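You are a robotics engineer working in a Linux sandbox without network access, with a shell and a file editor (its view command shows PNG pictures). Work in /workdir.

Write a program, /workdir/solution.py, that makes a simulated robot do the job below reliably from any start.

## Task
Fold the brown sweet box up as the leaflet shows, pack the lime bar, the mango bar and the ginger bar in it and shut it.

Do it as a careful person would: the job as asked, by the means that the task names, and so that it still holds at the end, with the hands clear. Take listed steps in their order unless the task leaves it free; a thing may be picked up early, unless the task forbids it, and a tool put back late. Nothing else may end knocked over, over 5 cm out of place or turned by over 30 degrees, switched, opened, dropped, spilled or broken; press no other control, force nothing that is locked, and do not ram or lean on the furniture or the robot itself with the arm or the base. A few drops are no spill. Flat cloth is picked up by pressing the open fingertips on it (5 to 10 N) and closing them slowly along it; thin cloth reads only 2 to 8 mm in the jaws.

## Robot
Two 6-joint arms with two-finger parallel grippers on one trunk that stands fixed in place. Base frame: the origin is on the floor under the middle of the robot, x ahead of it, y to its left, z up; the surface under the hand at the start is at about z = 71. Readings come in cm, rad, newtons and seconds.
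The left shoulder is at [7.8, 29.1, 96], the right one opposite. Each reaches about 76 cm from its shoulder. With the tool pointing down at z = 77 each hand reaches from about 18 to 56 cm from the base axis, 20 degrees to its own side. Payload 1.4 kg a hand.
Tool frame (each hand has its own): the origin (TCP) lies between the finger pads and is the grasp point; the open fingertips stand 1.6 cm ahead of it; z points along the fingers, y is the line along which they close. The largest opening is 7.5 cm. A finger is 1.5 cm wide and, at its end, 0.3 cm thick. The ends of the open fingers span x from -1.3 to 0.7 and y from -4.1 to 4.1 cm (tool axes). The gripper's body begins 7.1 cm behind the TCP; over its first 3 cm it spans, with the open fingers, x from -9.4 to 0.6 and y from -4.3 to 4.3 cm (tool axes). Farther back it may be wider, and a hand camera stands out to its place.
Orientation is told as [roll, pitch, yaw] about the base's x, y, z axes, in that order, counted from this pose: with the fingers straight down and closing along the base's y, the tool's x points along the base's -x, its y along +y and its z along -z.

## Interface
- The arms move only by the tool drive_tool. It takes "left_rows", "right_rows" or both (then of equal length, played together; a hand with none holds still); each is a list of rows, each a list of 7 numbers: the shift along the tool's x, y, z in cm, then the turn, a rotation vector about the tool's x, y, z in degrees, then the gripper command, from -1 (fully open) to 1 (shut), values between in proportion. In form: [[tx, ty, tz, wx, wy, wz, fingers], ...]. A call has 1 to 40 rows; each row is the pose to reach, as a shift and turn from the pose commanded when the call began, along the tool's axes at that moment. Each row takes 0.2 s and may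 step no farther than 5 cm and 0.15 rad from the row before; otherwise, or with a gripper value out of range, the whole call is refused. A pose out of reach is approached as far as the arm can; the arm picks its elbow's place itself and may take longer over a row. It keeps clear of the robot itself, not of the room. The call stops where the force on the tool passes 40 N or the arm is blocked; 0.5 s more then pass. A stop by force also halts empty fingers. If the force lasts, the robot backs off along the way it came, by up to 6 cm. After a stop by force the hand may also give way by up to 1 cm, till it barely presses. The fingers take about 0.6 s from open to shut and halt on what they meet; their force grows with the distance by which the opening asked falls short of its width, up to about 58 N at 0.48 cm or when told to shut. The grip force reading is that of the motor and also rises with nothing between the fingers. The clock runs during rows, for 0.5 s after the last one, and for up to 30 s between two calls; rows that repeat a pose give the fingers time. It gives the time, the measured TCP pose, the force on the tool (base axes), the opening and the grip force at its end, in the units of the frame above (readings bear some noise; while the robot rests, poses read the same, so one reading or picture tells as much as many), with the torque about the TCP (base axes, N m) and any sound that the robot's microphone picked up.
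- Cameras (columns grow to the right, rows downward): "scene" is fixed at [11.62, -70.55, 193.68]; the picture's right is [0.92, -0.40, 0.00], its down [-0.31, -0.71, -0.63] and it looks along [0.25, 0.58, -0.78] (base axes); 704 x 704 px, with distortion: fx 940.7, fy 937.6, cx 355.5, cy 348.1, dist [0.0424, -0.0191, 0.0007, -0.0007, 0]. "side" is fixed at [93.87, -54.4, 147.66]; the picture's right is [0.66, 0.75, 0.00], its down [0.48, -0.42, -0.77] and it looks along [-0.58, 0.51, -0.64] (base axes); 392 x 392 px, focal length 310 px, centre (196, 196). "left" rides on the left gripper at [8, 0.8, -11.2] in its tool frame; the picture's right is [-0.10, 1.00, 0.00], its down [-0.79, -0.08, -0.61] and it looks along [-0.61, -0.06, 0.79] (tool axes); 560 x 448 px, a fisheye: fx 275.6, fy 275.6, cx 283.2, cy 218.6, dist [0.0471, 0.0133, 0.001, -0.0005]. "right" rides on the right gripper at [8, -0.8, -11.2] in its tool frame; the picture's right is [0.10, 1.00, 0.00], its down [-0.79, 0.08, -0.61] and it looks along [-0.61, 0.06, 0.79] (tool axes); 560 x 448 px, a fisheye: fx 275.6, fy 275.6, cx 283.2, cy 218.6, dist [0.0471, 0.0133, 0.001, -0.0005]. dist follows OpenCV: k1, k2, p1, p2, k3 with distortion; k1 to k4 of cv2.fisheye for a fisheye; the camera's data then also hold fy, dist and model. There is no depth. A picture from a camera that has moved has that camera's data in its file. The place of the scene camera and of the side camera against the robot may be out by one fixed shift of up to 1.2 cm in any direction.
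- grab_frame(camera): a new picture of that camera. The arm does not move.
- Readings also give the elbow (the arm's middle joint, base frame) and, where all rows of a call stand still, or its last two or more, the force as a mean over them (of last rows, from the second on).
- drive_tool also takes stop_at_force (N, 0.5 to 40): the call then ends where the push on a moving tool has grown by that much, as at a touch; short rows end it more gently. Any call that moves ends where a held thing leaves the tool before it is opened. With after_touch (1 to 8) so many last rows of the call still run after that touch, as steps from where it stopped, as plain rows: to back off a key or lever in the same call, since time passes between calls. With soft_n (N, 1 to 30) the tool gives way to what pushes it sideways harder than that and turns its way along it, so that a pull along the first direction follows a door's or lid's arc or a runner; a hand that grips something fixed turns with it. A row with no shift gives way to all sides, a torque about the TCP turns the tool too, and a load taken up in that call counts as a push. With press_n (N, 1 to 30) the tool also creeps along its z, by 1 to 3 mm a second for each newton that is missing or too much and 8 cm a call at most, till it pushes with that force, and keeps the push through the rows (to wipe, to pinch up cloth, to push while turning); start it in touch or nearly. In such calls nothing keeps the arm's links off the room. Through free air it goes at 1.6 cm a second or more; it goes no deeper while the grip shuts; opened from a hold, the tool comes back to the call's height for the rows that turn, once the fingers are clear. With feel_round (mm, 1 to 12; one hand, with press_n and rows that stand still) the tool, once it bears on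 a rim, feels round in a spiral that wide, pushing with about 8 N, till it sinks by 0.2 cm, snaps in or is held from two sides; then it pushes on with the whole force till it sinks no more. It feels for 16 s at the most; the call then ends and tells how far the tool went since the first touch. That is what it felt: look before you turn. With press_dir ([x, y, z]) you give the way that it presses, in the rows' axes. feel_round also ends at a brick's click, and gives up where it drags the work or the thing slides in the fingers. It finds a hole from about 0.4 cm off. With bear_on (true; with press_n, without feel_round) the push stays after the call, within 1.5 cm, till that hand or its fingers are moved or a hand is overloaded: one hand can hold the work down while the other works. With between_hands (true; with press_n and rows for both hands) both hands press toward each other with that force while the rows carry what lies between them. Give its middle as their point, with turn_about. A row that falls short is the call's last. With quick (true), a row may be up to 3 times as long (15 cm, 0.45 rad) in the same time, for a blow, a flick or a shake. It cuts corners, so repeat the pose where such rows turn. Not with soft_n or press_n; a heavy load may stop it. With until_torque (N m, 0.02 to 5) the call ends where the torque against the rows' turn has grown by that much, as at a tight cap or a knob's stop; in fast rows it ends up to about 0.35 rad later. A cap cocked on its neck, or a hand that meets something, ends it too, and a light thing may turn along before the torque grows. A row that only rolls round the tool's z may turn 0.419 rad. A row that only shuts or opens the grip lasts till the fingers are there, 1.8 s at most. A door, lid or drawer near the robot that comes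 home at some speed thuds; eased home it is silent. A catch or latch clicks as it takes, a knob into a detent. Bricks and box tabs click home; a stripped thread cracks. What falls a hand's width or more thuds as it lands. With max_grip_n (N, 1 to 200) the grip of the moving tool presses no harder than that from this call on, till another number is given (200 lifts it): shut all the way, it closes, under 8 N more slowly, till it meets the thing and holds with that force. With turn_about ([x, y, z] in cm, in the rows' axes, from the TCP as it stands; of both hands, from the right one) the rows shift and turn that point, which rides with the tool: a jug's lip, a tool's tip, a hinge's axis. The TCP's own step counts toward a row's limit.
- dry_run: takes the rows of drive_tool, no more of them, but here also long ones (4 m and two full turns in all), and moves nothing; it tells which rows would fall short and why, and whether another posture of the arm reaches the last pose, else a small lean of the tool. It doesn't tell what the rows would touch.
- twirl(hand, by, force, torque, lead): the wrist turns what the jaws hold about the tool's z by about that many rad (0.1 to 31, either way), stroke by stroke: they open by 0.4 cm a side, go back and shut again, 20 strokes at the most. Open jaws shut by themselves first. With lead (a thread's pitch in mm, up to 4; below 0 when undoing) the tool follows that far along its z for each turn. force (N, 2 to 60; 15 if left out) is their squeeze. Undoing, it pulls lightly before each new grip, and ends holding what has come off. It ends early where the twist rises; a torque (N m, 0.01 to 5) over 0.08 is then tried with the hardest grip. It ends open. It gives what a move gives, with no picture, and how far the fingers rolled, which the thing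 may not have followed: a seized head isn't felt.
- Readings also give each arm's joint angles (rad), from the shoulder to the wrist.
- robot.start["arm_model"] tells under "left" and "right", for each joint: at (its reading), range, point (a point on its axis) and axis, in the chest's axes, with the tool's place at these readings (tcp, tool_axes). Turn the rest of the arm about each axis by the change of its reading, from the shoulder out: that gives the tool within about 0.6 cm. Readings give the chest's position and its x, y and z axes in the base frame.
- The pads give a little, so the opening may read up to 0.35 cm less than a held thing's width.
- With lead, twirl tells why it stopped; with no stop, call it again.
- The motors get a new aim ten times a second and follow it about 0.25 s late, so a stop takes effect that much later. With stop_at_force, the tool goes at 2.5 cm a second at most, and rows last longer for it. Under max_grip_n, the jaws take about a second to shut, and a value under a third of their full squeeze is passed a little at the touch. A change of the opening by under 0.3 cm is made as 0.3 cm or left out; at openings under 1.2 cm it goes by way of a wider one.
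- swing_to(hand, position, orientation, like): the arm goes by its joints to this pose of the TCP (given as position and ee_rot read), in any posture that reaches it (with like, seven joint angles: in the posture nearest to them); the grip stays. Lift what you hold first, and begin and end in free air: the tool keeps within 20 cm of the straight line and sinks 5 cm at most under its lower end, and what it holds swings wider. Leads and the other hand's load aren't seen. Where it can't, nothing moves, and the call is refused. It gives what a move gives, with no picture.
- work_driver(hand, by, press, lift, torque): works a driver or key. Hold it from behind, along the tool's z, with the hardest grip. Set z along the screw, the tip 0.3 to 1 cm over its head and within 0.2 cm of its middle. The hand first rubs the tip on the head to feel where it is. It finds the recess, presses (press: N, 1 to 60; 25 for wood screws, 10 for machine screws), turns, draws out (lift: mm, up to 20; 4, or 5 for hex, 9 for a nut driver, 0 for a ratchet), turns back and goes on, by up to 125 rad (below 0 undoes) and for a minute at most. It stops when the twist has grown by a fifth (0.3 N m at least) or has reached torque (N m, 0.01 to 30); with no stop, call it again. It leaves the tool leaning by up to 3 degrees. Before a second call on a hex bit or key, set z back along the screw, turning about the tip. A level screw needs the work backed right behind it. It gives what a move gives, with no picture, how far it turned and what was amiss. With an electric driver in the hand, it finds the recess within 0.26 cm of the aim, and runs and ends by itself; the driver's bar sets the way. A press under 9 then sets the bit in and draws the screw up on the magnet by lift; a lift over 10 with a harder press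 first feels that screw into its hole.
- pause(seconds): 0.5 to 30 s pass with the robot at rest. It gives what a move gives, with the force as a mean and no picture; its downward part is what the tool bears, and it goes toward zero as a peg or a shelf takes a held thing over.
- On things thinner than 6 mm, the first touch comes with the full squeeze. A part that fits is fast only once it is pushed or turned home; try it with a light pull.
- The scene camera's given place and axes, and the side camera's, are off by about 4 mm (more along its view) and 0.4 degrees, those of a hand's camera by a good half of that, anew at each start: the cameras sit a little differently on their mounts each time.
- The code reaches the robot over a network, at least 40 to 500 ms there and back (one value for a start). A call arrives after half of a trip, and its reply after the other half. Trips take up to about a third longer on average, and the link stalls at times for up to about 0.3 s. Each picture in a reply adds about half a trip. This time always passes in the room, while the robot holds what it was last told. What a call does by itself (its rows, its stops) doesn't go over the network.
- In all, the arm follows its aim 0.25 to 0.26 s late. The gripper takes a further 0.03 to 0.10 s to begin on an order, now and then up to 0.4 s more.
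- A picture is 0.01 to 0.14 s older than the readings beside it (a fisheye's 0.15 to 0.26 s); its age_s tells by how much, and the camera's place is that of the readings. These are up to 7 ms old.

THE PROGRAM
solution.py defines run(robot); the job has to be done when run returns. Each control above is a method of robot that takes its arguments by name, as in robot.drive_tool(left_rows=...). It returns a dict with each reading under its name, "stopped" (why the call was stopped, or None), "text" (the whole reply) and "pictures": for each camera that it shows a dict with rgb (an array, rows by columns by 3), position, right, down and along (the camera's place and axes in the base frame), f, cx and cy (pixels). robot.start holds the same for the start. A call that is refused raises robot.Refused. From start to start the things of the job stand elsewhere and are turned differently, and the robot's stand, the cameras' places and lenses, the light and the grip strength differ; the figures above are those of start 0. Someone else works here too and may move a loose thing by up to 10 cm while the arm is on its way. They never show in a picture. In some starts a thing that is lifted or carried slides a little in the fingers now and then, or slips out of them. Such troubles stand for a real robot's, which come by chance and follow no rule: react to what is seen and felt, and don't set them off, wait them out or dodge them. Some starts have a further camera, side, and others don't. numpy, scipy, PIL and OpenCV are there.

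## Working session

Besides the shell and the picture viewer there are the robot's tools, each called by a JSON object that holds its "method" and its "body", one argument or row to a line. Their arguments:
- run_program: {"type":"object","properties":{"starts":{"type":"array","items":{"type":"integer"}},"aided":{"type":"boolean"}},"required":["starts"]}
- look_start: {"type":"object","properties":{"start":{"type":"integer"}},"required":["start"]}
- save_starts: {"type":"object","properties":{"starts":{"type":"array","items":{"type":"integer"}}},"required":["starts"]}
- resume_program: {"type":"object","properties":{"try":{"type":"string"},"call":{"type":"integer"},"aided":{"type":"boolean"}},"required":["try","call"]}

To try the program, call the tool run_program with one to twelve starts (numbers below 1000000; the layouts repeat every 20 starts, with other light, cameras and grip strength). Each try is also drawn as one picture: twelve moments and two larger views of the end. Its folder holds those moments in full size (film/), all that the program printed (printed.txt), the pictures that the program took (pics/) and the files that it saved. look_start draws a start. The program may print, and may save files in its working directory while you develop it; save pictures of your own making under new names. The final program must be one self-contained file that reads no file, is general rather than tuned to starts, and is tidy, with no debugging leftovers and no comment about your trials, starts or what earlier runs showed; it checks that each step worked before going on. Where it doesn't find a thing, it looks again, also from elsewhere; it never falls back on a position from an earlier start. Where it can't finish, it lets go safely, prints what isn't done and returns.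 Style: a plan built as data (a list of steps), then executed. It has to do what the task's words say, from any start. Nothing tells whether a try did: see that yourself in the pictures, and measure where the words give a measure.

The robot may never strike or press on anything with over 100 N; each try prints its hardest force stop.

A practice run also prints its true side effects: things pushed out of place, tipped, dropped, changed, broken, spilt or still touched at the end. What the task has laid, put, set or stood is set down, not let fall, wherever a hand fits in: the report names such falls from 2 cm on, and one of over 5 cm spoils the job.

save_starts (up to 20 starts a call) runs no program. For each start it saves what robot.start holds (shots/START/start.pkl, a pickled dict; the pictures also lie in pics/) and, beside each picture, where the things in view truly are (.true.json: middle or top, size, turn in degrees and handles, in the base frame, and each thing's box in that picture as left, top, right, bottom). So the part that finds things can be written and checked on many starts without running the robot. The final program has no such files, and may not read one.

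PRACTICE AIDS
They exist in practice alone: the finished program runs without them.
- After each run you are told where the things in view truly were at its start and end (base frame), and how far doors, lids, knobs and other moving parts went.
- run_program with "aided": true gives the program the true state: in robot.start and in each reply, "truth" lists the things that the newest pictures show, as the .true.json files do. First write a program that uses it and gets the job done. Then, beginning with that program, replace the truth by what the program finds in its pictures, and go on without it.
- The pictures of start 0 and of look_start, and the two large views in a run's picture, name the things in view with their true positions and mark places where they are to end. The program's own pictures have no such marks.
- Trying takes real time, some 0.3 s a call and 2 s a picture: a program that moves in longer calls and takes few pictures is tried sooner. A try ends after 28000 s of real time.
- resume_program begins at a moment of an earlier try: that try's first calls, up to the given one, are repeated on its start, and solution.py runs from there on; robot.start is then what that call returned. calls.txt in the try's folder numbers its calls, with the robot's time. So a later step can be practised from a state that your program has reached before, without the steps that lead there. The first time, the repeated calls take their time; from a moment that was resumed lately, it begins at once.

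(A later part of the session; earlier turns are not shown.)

```bash
cd /workdir && ls && wc -l src/*.py dev/x2.py
```

```text
__pycache__
dev
pics
runs
shots
solution.py
src
src_ctx5
start0
v
   74 src/a_geo.py
  193 src/b_arm.py
  128 src/c_box.py
  253 src/d_fit.py
  146 src/e_world.py
  241 src/f_rig.py
  203 src/h_pliers.py
   73 src/j_slide.py
   83 src/k_ears.py
  147 src/l_front.py
   81 src/m_lid.py
  178 src/n_bars.py
   79 dev/x2.py
 1879 total
```

```bash
cd /workdir && cat src/a_geo.py src/b_arm.py src/c_box.py
```

```text
"""Folds a mailer box from its flat blank, packs three bars and shuts it.

Lengths are in cm, forces in N, and angles in degrees unless they are joint angles.
"""
import re

import cv2
import numpy as np
from scipy.optimize import least_squares
from scipy.spatial.transform import Rotation

HANDS = ('left', 'right')
OTHER = {'left': 'right', 'right': 'left'}
EX, EY, EZ = np.eye(3)
DOWN = np.diag([-1.0, 1.0, -1.0])


class Failed(Exception):
    """A step cannot be finished."""


# ---------------------------------------------------------------- geometry

def unit(v):
    v = np.asarray(v, float)
    return v / (np.linalg.norm(v, axis=-1, keepdims=True) + 1e-12)


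def cross(a, b):
    a, b = np.asarray(a, float), np.asarray(b, float)
    return a[..., [1, 2, 0]] * b[..., [2, 0, 1]] - a[..., [2, 0, 1]] * b[..., [1, 2, 0]]


def exp_rot(v):
    angle = np.sqrt(v[0] ** 2 + v[1] ** 2 + v[2] ** 2) + 1e-12
    x, y, z = v[0] / angle, v[1] / angle, v[2] / angle
    k = np.array([[0, -z, y], [z, 0, -x], [-y, x, 0]])
    return np.eye(3) + np.sin(angle) * k + (1 - np.cos(angle)) * k @ k


def log_rot(R):
    return Rotation.from_matrix(R).as_rotvec()


def turn(axis, degrees):
    return exp_rot(np.asarray(axis, float) * np.radians(degrees))


def sin(degrees):
    return np.sin(np.radians(degrees))


def cos(degrees):
    return np.cos(np.radians(degrees))


def heading(v):
    return np.degrees(np.arctan2(v[1], v[0]))


def wrap(degrees):
    return (degrees + 180) % 360 - 180


def frame(z, y):
    """Tool axes with the fingers along z, closing along y."""
    z = unit(z)
    y = unit(np.asarray(y, float) - z * (np.asarray(y, float) @ z))
    return np.column_stack([cross(y, z), y, z])


def leaning(azimuth, tilt, roll):
    """Tool axes with the fingers tilted from straight down toward an azimuth, then rolled."""
    return turn(EZ, azimuth) @ turn(EY, -tilt) @ DOWN @ turn(EZ, roll)


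# ---------------------------------------------------------------- the arms

TIP = 1.6
OPEN = 7.5
JOINTS = [0, 1, 3, 4, 5, 6]
WRIST_STOP = 1.44
MOST_BEND = 9.8, 0.31
STIFFNESS = np.array([80, 80, 80, 10, 10, 10.0])
FRICTION = np.radians([0.08, 0.42, 0.3, 0.2, 0.11, 0.11])
SAG = np.radians([0, 0, 0.2, -0.05, 0, 0])
HAND_POINTS = np.array([(x, y, z) for x, z in ((0, 0), (-9.4, -8.7), (1, -8.7)) for y in (-4.3, 4.3)] + [(9.5, 0, -12.5)])
HAND_BALLS = np.array([(-0.5, 0, -1.5, 1.5), (-2.5, 0, -5.5, 3.2), (-1.5, 0, -10.5, 4.5), (-7, 0, -10.5, 4.5),
                       (4, 0, -12.5, 2), (8, 0, -12.7, 2.2), (-4.45, 0, -14.5, 3.8), (-4.45, 0, -18.2, 3.8)])
LINK_MASSES = np.array([1.47, 0.98, 0.47, 0.4, 0.7])


class Way:
    """A pose of the fingertips, with the opening and the force that they shall exert at a point."""

    def __init__(self, tip, R, gap, force=(0, 0, 0), at=None, straight=True):
        self.tip, self.R, self.gap = np.asarray(tip, float), R, gap
        self.force, self.straight = np.asarray(force, float), straight
        self.at = self.tip if at is None else np.asarray(at, float)

    def moved(self, shift=(0, 0, 0), gap=None, force=None):
        return Way(self.tip + shift, self.R, self.gap if gap is None else gap,
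                   self.force if force is None else force, self.at + shift)

    def clearance(self, points):
        """How far points stay from the fingers and the gripper's body."""
        x, y, z = ((points - self.tip) @ self.R).T
        finger = np.max([z, x - 0.6, 0.7 * (z - x - 0.8), np.abs(y) - self.gap / 2 - 0.3 + 0.23 * z,
                         self.gap / 2 - np.abs(y)], 0)
        body = np.max([z + 8.7, x - 1, -x - 9.4, np.abs(y) - 5], 0)
        return np.minimum(finger, body).min(initial=10)

    def wrench(self):
        return np.r_[self.force, cross(self.at - self.tip, self.force)]


class Arm:
    """Kinematics of one arm. Its errors: 6 joint offsets, 6 of the camera's mount, 4 joints' flex, 3 of its foot."""

    SPREAD = np.r_[0.015, 0.02, 0.02, 0.04, 0.04, 0.04, [0.2] * 3, [0.003] * 3, 0.0007, 0.0007, 0.003, 0.003, 1, 1, 0.5]

    def __init__(self, start, name):
        model, chest = start['arm_model'][name], np.array(start['chest axes']).T
        self.name = name
        self.zero, self.range = np.array(model['at'])[JOINTS], np.array(model['range'])[JOINTS]
        self.points = np.array(model['point'])[JOINTS] @ chest.T + start['chest position']
        self.axes = unit(np.array(model['axis'])[JOINTS] @ chest.T)
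        tcp, self.R0 = self.pose_in(start)
        self.tip0 = tcp + TIP * self.R0[:, 2]
        camera = start['pictures'][name]
        u, _, v = np.linalg.svd(np.column_stack([camera['right'], camera['down'], camera['along']]))
        self.mount = self.R0.T @ u @ v, self.R0.T @ (camera['position'] - self.tip0)
        self.errors = np.r_[np.zeros(12), 0.001, 0.001, 0.008, 0.008, np.zeros(3)]
        self.load = np.zeros(6)
        self.read(start)
        self.command, self.aim, self.gap = self.q.copy(), self.q.copy(), OPEN
        self.drag, self.adrift, self.carried = np.zeros(6), False, None

    def pose_in(self, reply):
        R = Rotation.from_euler('xyz', reply[self.name + '_ee_rot']).as_matrix() @ DOWN
        return np.array(reply[self.name + '_position'], float), R

    def read(self, reply):
        if self.name + '_position' in reply:
            tcp, R = self.pose_in(reply)
            self.q = self.solve(tcp + TIP * R[:, 2], R, np.array(reply[self.name + '_joint angles'])[JOINTS], 1)[0]
            self.opening, self.grip = reply[self.name + '_finger_gap'], reply[self.name + '_gripper_force']

    def anchor(self):
        """After a stop the robot takes the measured pose for its command."""
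        self.command, self.aim, self.load, self.adrift = self.q.copy(), self.q.copy(), np.zeros(6), True

    def chain(self, q):
        """The fingertips' place, the tool's axes, and a point and the axis of each joint."""
        R, t, points, axes = np.eye(3), np.zeros(3), [], []
        for point, axis, angle in zip(self.points, self.axes, q - self.zero):
            points.append(R @ point + t)
            axes.append(R @ axis)
            Q = exp_rot(axis * angle)
            R, t = R @ Q, t + R @ (point - Q @ point)
        return R @ self.tip0 + t, R @ self.R0, np.array(points), np.array(axes)

    def jacobian(self, q):
        tip, _, points, axes = self.chain(q)
        return np.vstack([cross(axes, tip - points).T, axes.T])

    def solve(self, tip, R, q, slack=0.0):
        """Joint angles for a pose, near the given ones, and by how much they miss it."""
        for _ in range(40):
            here, axes_here, points, axes = self.chain(q)
            miss = np.r_[tip - here, 20 * log_rot(R @ axes_here.T)]
            if np.abs(miss).max() < 0.003:
                break
            J = np.vstack([cross(axes, here - points).T, 20 * axes.T])
            step = np.linalg.solve(J.T @ J + 0.3 * np.eye(6), J.T @ miss)
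            step *= min(1, 0.4 / (np.abs(step).max() + 1e-9))
            q = np.clip(q + step, self.range[:, 0] - slack, self.range[:, 1] + slack)
        return q, np.linalg.norm(miss)

    def weight(self, q):
        """The torques of the links' weight."""
        tip, R, points, axes = self.chain(q)
        middles = np.vstack([(points[1:5] + points[2:]) / 2, points[5] + 0.27 * (tip - points[5]) - 1.5 * R[:, 0]])
        moments = cross(middles[None] - points[:, None], -0.0981 * EZ) * LINK_MASSES[:, None]
        carried = np.arange(1, 6)[None] >= np.arange(6)[:, None]
        return ((moments * carried[..., None]).sum(1) * axes).sum(1)

    def offset(self, q, load, errors=None):
        """What the joints truly stand beyond their readings."""
        errors = self.errors if errors is None else errors
        return errors[:6] + np.r_[0, errors[12:16], 0] * (self.weight(q) - load)

    def pose(self, errors=None):
        """Where the fingertips truly are, and the tool's true axes."""
        errors = self.errors if errors is None else errors
        tip, R = self.chain(self.q + self.offset(self.q, self.load, errors))[:2]
        return tip + errors[16:], R

    def aimed(self):
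        """The true joint angles that the arm was last sent to, and their pose."""
        true = self.aim + self.offset(self.aim, self.load)
        tip, R = self.chain(true)[:2]
        return true, tip + self.errors[16:], R

    def camera(self, errors):
        tip, R = self.pose(errors)
        return R @ exp_rot(errors[9:12]) @ self.mount[0], tip + R @ (self.mount[1] + errors[6:9])

    def parts(self):
        """Points round each finger, the gripper's body, its load, the wrist and the forearm, as they truly stand."""
        tip, R = self.pose()
        half = self.opening / 2
        parts = [[(x, sign * y, -h) for h in np.linspace(0, 8.7, 4) for x in (0.6, -0.8 - h) for y in (half, half + 0.3 + 0.23 * h)]
                 for sign in (-1, 1)]
        parts.append([(x, y, z) for x in (-9.4, -4, 0.8) for y in np.linspace(-5, 5, 5) for z in (-8.7, -12, -15, -19)])
        parts += [self.carried] if self.carried is not None else []
        corners = unit([(x, y, z) for x in (-1, 0, 1) for y in (-1, 0, 1) for z in (-1, 0, 1)])
        wrist = [ball[:3] + ball[3] * corners for ball in self.balls(self.q + self.offset(self.q, self.load))[7:]]
        return [np.array(part) @ R.T + tip for part in parts] + wrist

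    def plan(self, way, seed):
        """For a way: the true joint angles, the readings to expect, the torques to exert, and the miss."""
        true, miss = self.solve(way.tip - self.errors[16:], way.R, seed, 0.15)
        J = self.jacobian(true)
        load = 0.01 * J.T @ way.wrench()
        bent = J @ (load / STIFFNESS)
        load /= max(1, np.linalg.norm(bent[:3]) / MOST_BEND[0], np.linalg.norm(bent[3:]) / MOST_BEND[1])
        return true, true - self.offset(true, load), load, miss

    def balls(self, *postures):
        """The middles and radii of balls that fill the hand, the wrist and the forearm."""
        rows = []
        for q in postures:
            tip, R, points, _ = self.chain(q)
            hand = HAND_BALLS[:, :3] @ R.T + tip
            forearm = points[3] + np.linspace(0, 1, 6)[:, None] * (points[2] - points[3])
            middles = np.vstack([hand, points[4] + 0.5 * (points[4] - hand[-1]), forearm])
            rows.append(np.column_stack([middles + self.errors[16:], np.r_[HAND_BALLS[:, 3], [4] * 7]]))
        return np.vstack(rows)

    def room(self, ways=None):
        """The balls that the arm and its command take up, now or along some ways."""
        if ways is None:
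            return self.balls(self.aimed()[0], self.command)
        plans = [self.plan(way, self.seed(way.tip)) for way in ways]
        return self.balls(*(q for true, aim, load, _ in plans for q in (true, aim + load / STIFFNESS)))

    def margin(self, ways, other):
        """How far the joints stay from their stops, and the arm from the other's balls; below 0 where they do not."""
        least = np.inf
        q = self.seed(ways[0].tip)
        for way in ways:
            q, aim, load, miss = self.plan(way, q)
            command = aim + load / STIFFNESS
            room = np.minimum(np.minimum(aim, command) - self.range[:, 0], self.range[:, 1] - np.maximum(aim, command))
            balls = self.balls(q, command)
            apart = np.linalg.norm(balls[:, None, :3] - other[:, :3], axis=2) - balls[:, None, 3] - other[:, 3]
            least = min(least, room.min() - miss, WRIST_STOP - q[3], (min(aim[2], command[2]) - 0.35) / 2,
                        (balls[:10, 0] - balls[:10, 3]).min() / 40 - 0.35, (apart.min() - 1.0) / 25)
            if least < -0.1:
                break
        return least

    def seed(self, tip):
        """Joint angles with the tool straight down and the arm heading for a point."""
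        swing = np.radians(heading(tip - self.points[0])) * self.axes[0, 2]
        return np.array([swing, 0.5, 1.45, 1.2, np.pi / 2, 0])


# ---------------------------------------------------------------- the blank
# Box frame: the origin is the middle of the base, in the middle of the card; y runs toward the lid.

HALF_CARD = 0.15


def mirrored(points):
    return [(-x, y) for x, y in points[::-1]]


def symmetric(half):
    return half + mirrored(half)


def make_panels():
    """Name: (parent, point on the crease, way out from the crease, outline), all as they lie flat."""
    panels = {'base': (None, (0, 0), (1, 0), symmetric([(8.15, -7.15), (8.15, 7.15)]))}
    for side, sign in (('left', -1), ('right', 1)):
        def outline(points):
            return points if sign > 0 else mirrored(points)
        panels[side + ' side'] = ('base', (sign * 8.15, 0), (sign, 0),
                                  outline([(8.15, -6.85), (12.88, -6.85), (12.88, 6.85), (8.15, 6.85)]))
        panels[side + ' front ear'] = (side + ' side', (sign * 10.55, -6.85), (0, -1), outline(
            [(8.42, -6.85), (8.42, -13.0), (11.8, -13.0), (12.7, -11.0), (12.7, -6.85)]))
        panels[side + ' back ear'] = (side + ' side', (sign * 10.55, 6.85), (0, 1), outline(
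            [(12.7, 6.85), (12.7, 10.3), (11.8, 12.2), (8.42, 12.2), (8.42, 6.85)]))
    panels['front wall'] = ('base', (0, -7.15), (0, -1), symmetric([(8.25, -11.85), (8.25, -7.15)]))
    panels['wall top'] = ('front wall', (0, -11.85), (0, -1), symmetric([(7.9, -12.55), (7.9, -11.85)]))
    panels['inner wall'] = ('wall top', (0, -12.55), (0, -1), symmetric(
        [(2.7, -17.2), (2.9, -17.55), (6.0, -17.55), (6.2, -17.2), (7.6, -17.2), (7.87, -12.55)]))
    panels['back wall'] = ('base', (0, 7.15), (0, 1), symmetric([(8.15, 7.15), (8.15, 11.85)]))
    panels['lid'] = ('back wall', (0, 11.85), (0, 1), symmetric([(7.72, 11.85), (7.72, 25.17)]))
    panels['lid flap'] = ('lid', (0, 25.17), (0, 1), symmetric([(7.2, 25.17), (6.1, 29.1)]))
    wing = [(7.7, 12.5), (8.7, 12.75), (9.7, 13.6), (10.7, 14.9), (11.65, 16.7), (11.65, 23.0), (7.7, 24.5)]
    panels['left lid wing'] = ('lid', (-7.7, 18.55), (-1, 0), mirrored(wing))
    panels['right lid wing'] = ('lid', (7.7, 18.55), (1, 0), wing)
    return panels


class Blank:
    """The panels of the box, their creases and points along their edges."""

    GRID = 0.05
    SLOTS = [[(2.55, -6.85), (2.55, -6.4), (6.3, -6.4), (6.3, -6.85)]]

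    def __init__(self):
        panels = make_panels()
        self.names = list(panels)
        self.index = {name: i for i, name in enumerate(self.names)}
        self.parent = np.array([self.index.get(p[0], -1) for p in panels.values()])
        self.pivot = np.array([(*p[1], 0) for p in panels.values()], float)
        self.out = np.array([(*p[2], 0) for p in panels.values()], float)
        self.axis = cross(self.out, EZ)
        self.outline = [np.array([(*v, 0) for v in p[3]], float) for p in panels.values()]
        self.below = np.eye(len(panels), dtype=bool)
        for i in range(1, len(panels)):
            self.below[:, i] |= self.below[:, self.parent[i]]
        self.map = np.full((1000, 600), -1, np.int8)
        for i, outline in enumerate(self.outline):
            mask = np.zeros(self.map.shape, np.uint8)
            cv2.fillPoly(mask, [np.round(self.cell(outline)).astype(np.int32)], 1)
            self.map[mask > 0] = i
        self.sample_edges()

    def cell(self, flat):
        return (flat[..., :2] + (15, 19)) / self.GRID

    def panel_at(self, flat):
        c = np.clip(np.round(self.cell(flat)), 0, (599, 999)).astype(int)
        return self.map[c[..., 1], c[..., 0]]

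    def sample_edges(self):
        rows = []
        loops = list(enumerate(self.outline))
        loops += [(0, np.array([(*v, 0) for v in s])) for s in self.SLOTS + [mirrored(s) for s in self.SLOTS]]
        edge = 0
        for i, loop in loops:
            for a, b in zip(loop, np.roll(loop, -1, 0)):
                length = np.linalg.norm(b - a)
                edge += 1
                if length < 0.9:
                    continue
                count = max(1, int((length - 0.4) / 0.5))
                normal = cross(unit(b - a), EZ)
                for s in 0.2 + (np.arange(count) + 0.5) / count * (length - 0.4):
                    p = a + s * (b - a) / length
                    beyond = self.panel_at(p + 0.12 * normal)
                    crease = i > 0 and beyond == self.parent[i]
                    if crease or beyond in (-1, i) or self.parent[beyond] != i:
                        rows.append((*p, *normal, i, edge, crease))
        rows = np.array(rows, float)
        self.points, self.normals = rows[:, :3], rows[:, 3:6]
        self.owner, self.edge, self.crease = rows[:, 6].astype(int), rows[:, 7].astype(int), rows[:, 8] > 0

    def fold(self, R0, t0, angles):
        """Rotation and shift of each panel, from where it lies in the flat blank."""
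        R, t = [R0], [t0]
        for i in range(1, len(self.names)):
            Q, j = turn(self.axis[i], angles[i]), self.parent[i]
            R.append(R[j] @ Q)
            t.append(t[j] + R[j] @ (self.pivot[i] - Q @ self.pivot[i]))
        return np.array(R), np.array(t)

    def depth(self, R, t, points, skip):
        """How far ahead of each point the ray from the origin to it first meets a panel, and which."""
        eyes = -np.einsum('kji,kj->ki', R, t)[:, None]
        local = (points[None] - t[:, None]) @ R
        across = eyes[..., 2] - local[..., 2]
        s = (eyes[..., 2] / np.where(np.abs(across) < 1e-6, 1e-6, across)).clip(-1, 9)
        number = np.arange(len(R))[:, None]
        hit = (self.panel_at(eyes + s[..., None] * (local - eyes)) == number) & (s > 0) & (number != skip)
        ahead = np.where(hit, (1 - s) * np.linalg.norm(points, axis=1), -np.inf)
        return ahead.max(0), ahead.argmax(0)


BLANK = Blank()

# The flaps that are raised from the table: length, length of the crease, and half span and middle of the edge's grip.
FLAPS = {
    'left side': (4.73, 13.7, 2.5, 0),
    'right side': (4.73, 13.7, 2.5, 0),
    'inner wall': (4.65, 15.7, 1.2, 0),
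    'left lid wing': (3.95, 12, 1.6, 0.8),
    'right lid wing': (3.95, 12, 1.6, -0.8),
    'lid flap': (3.93, 14.4, 2.5, 0),
}
```

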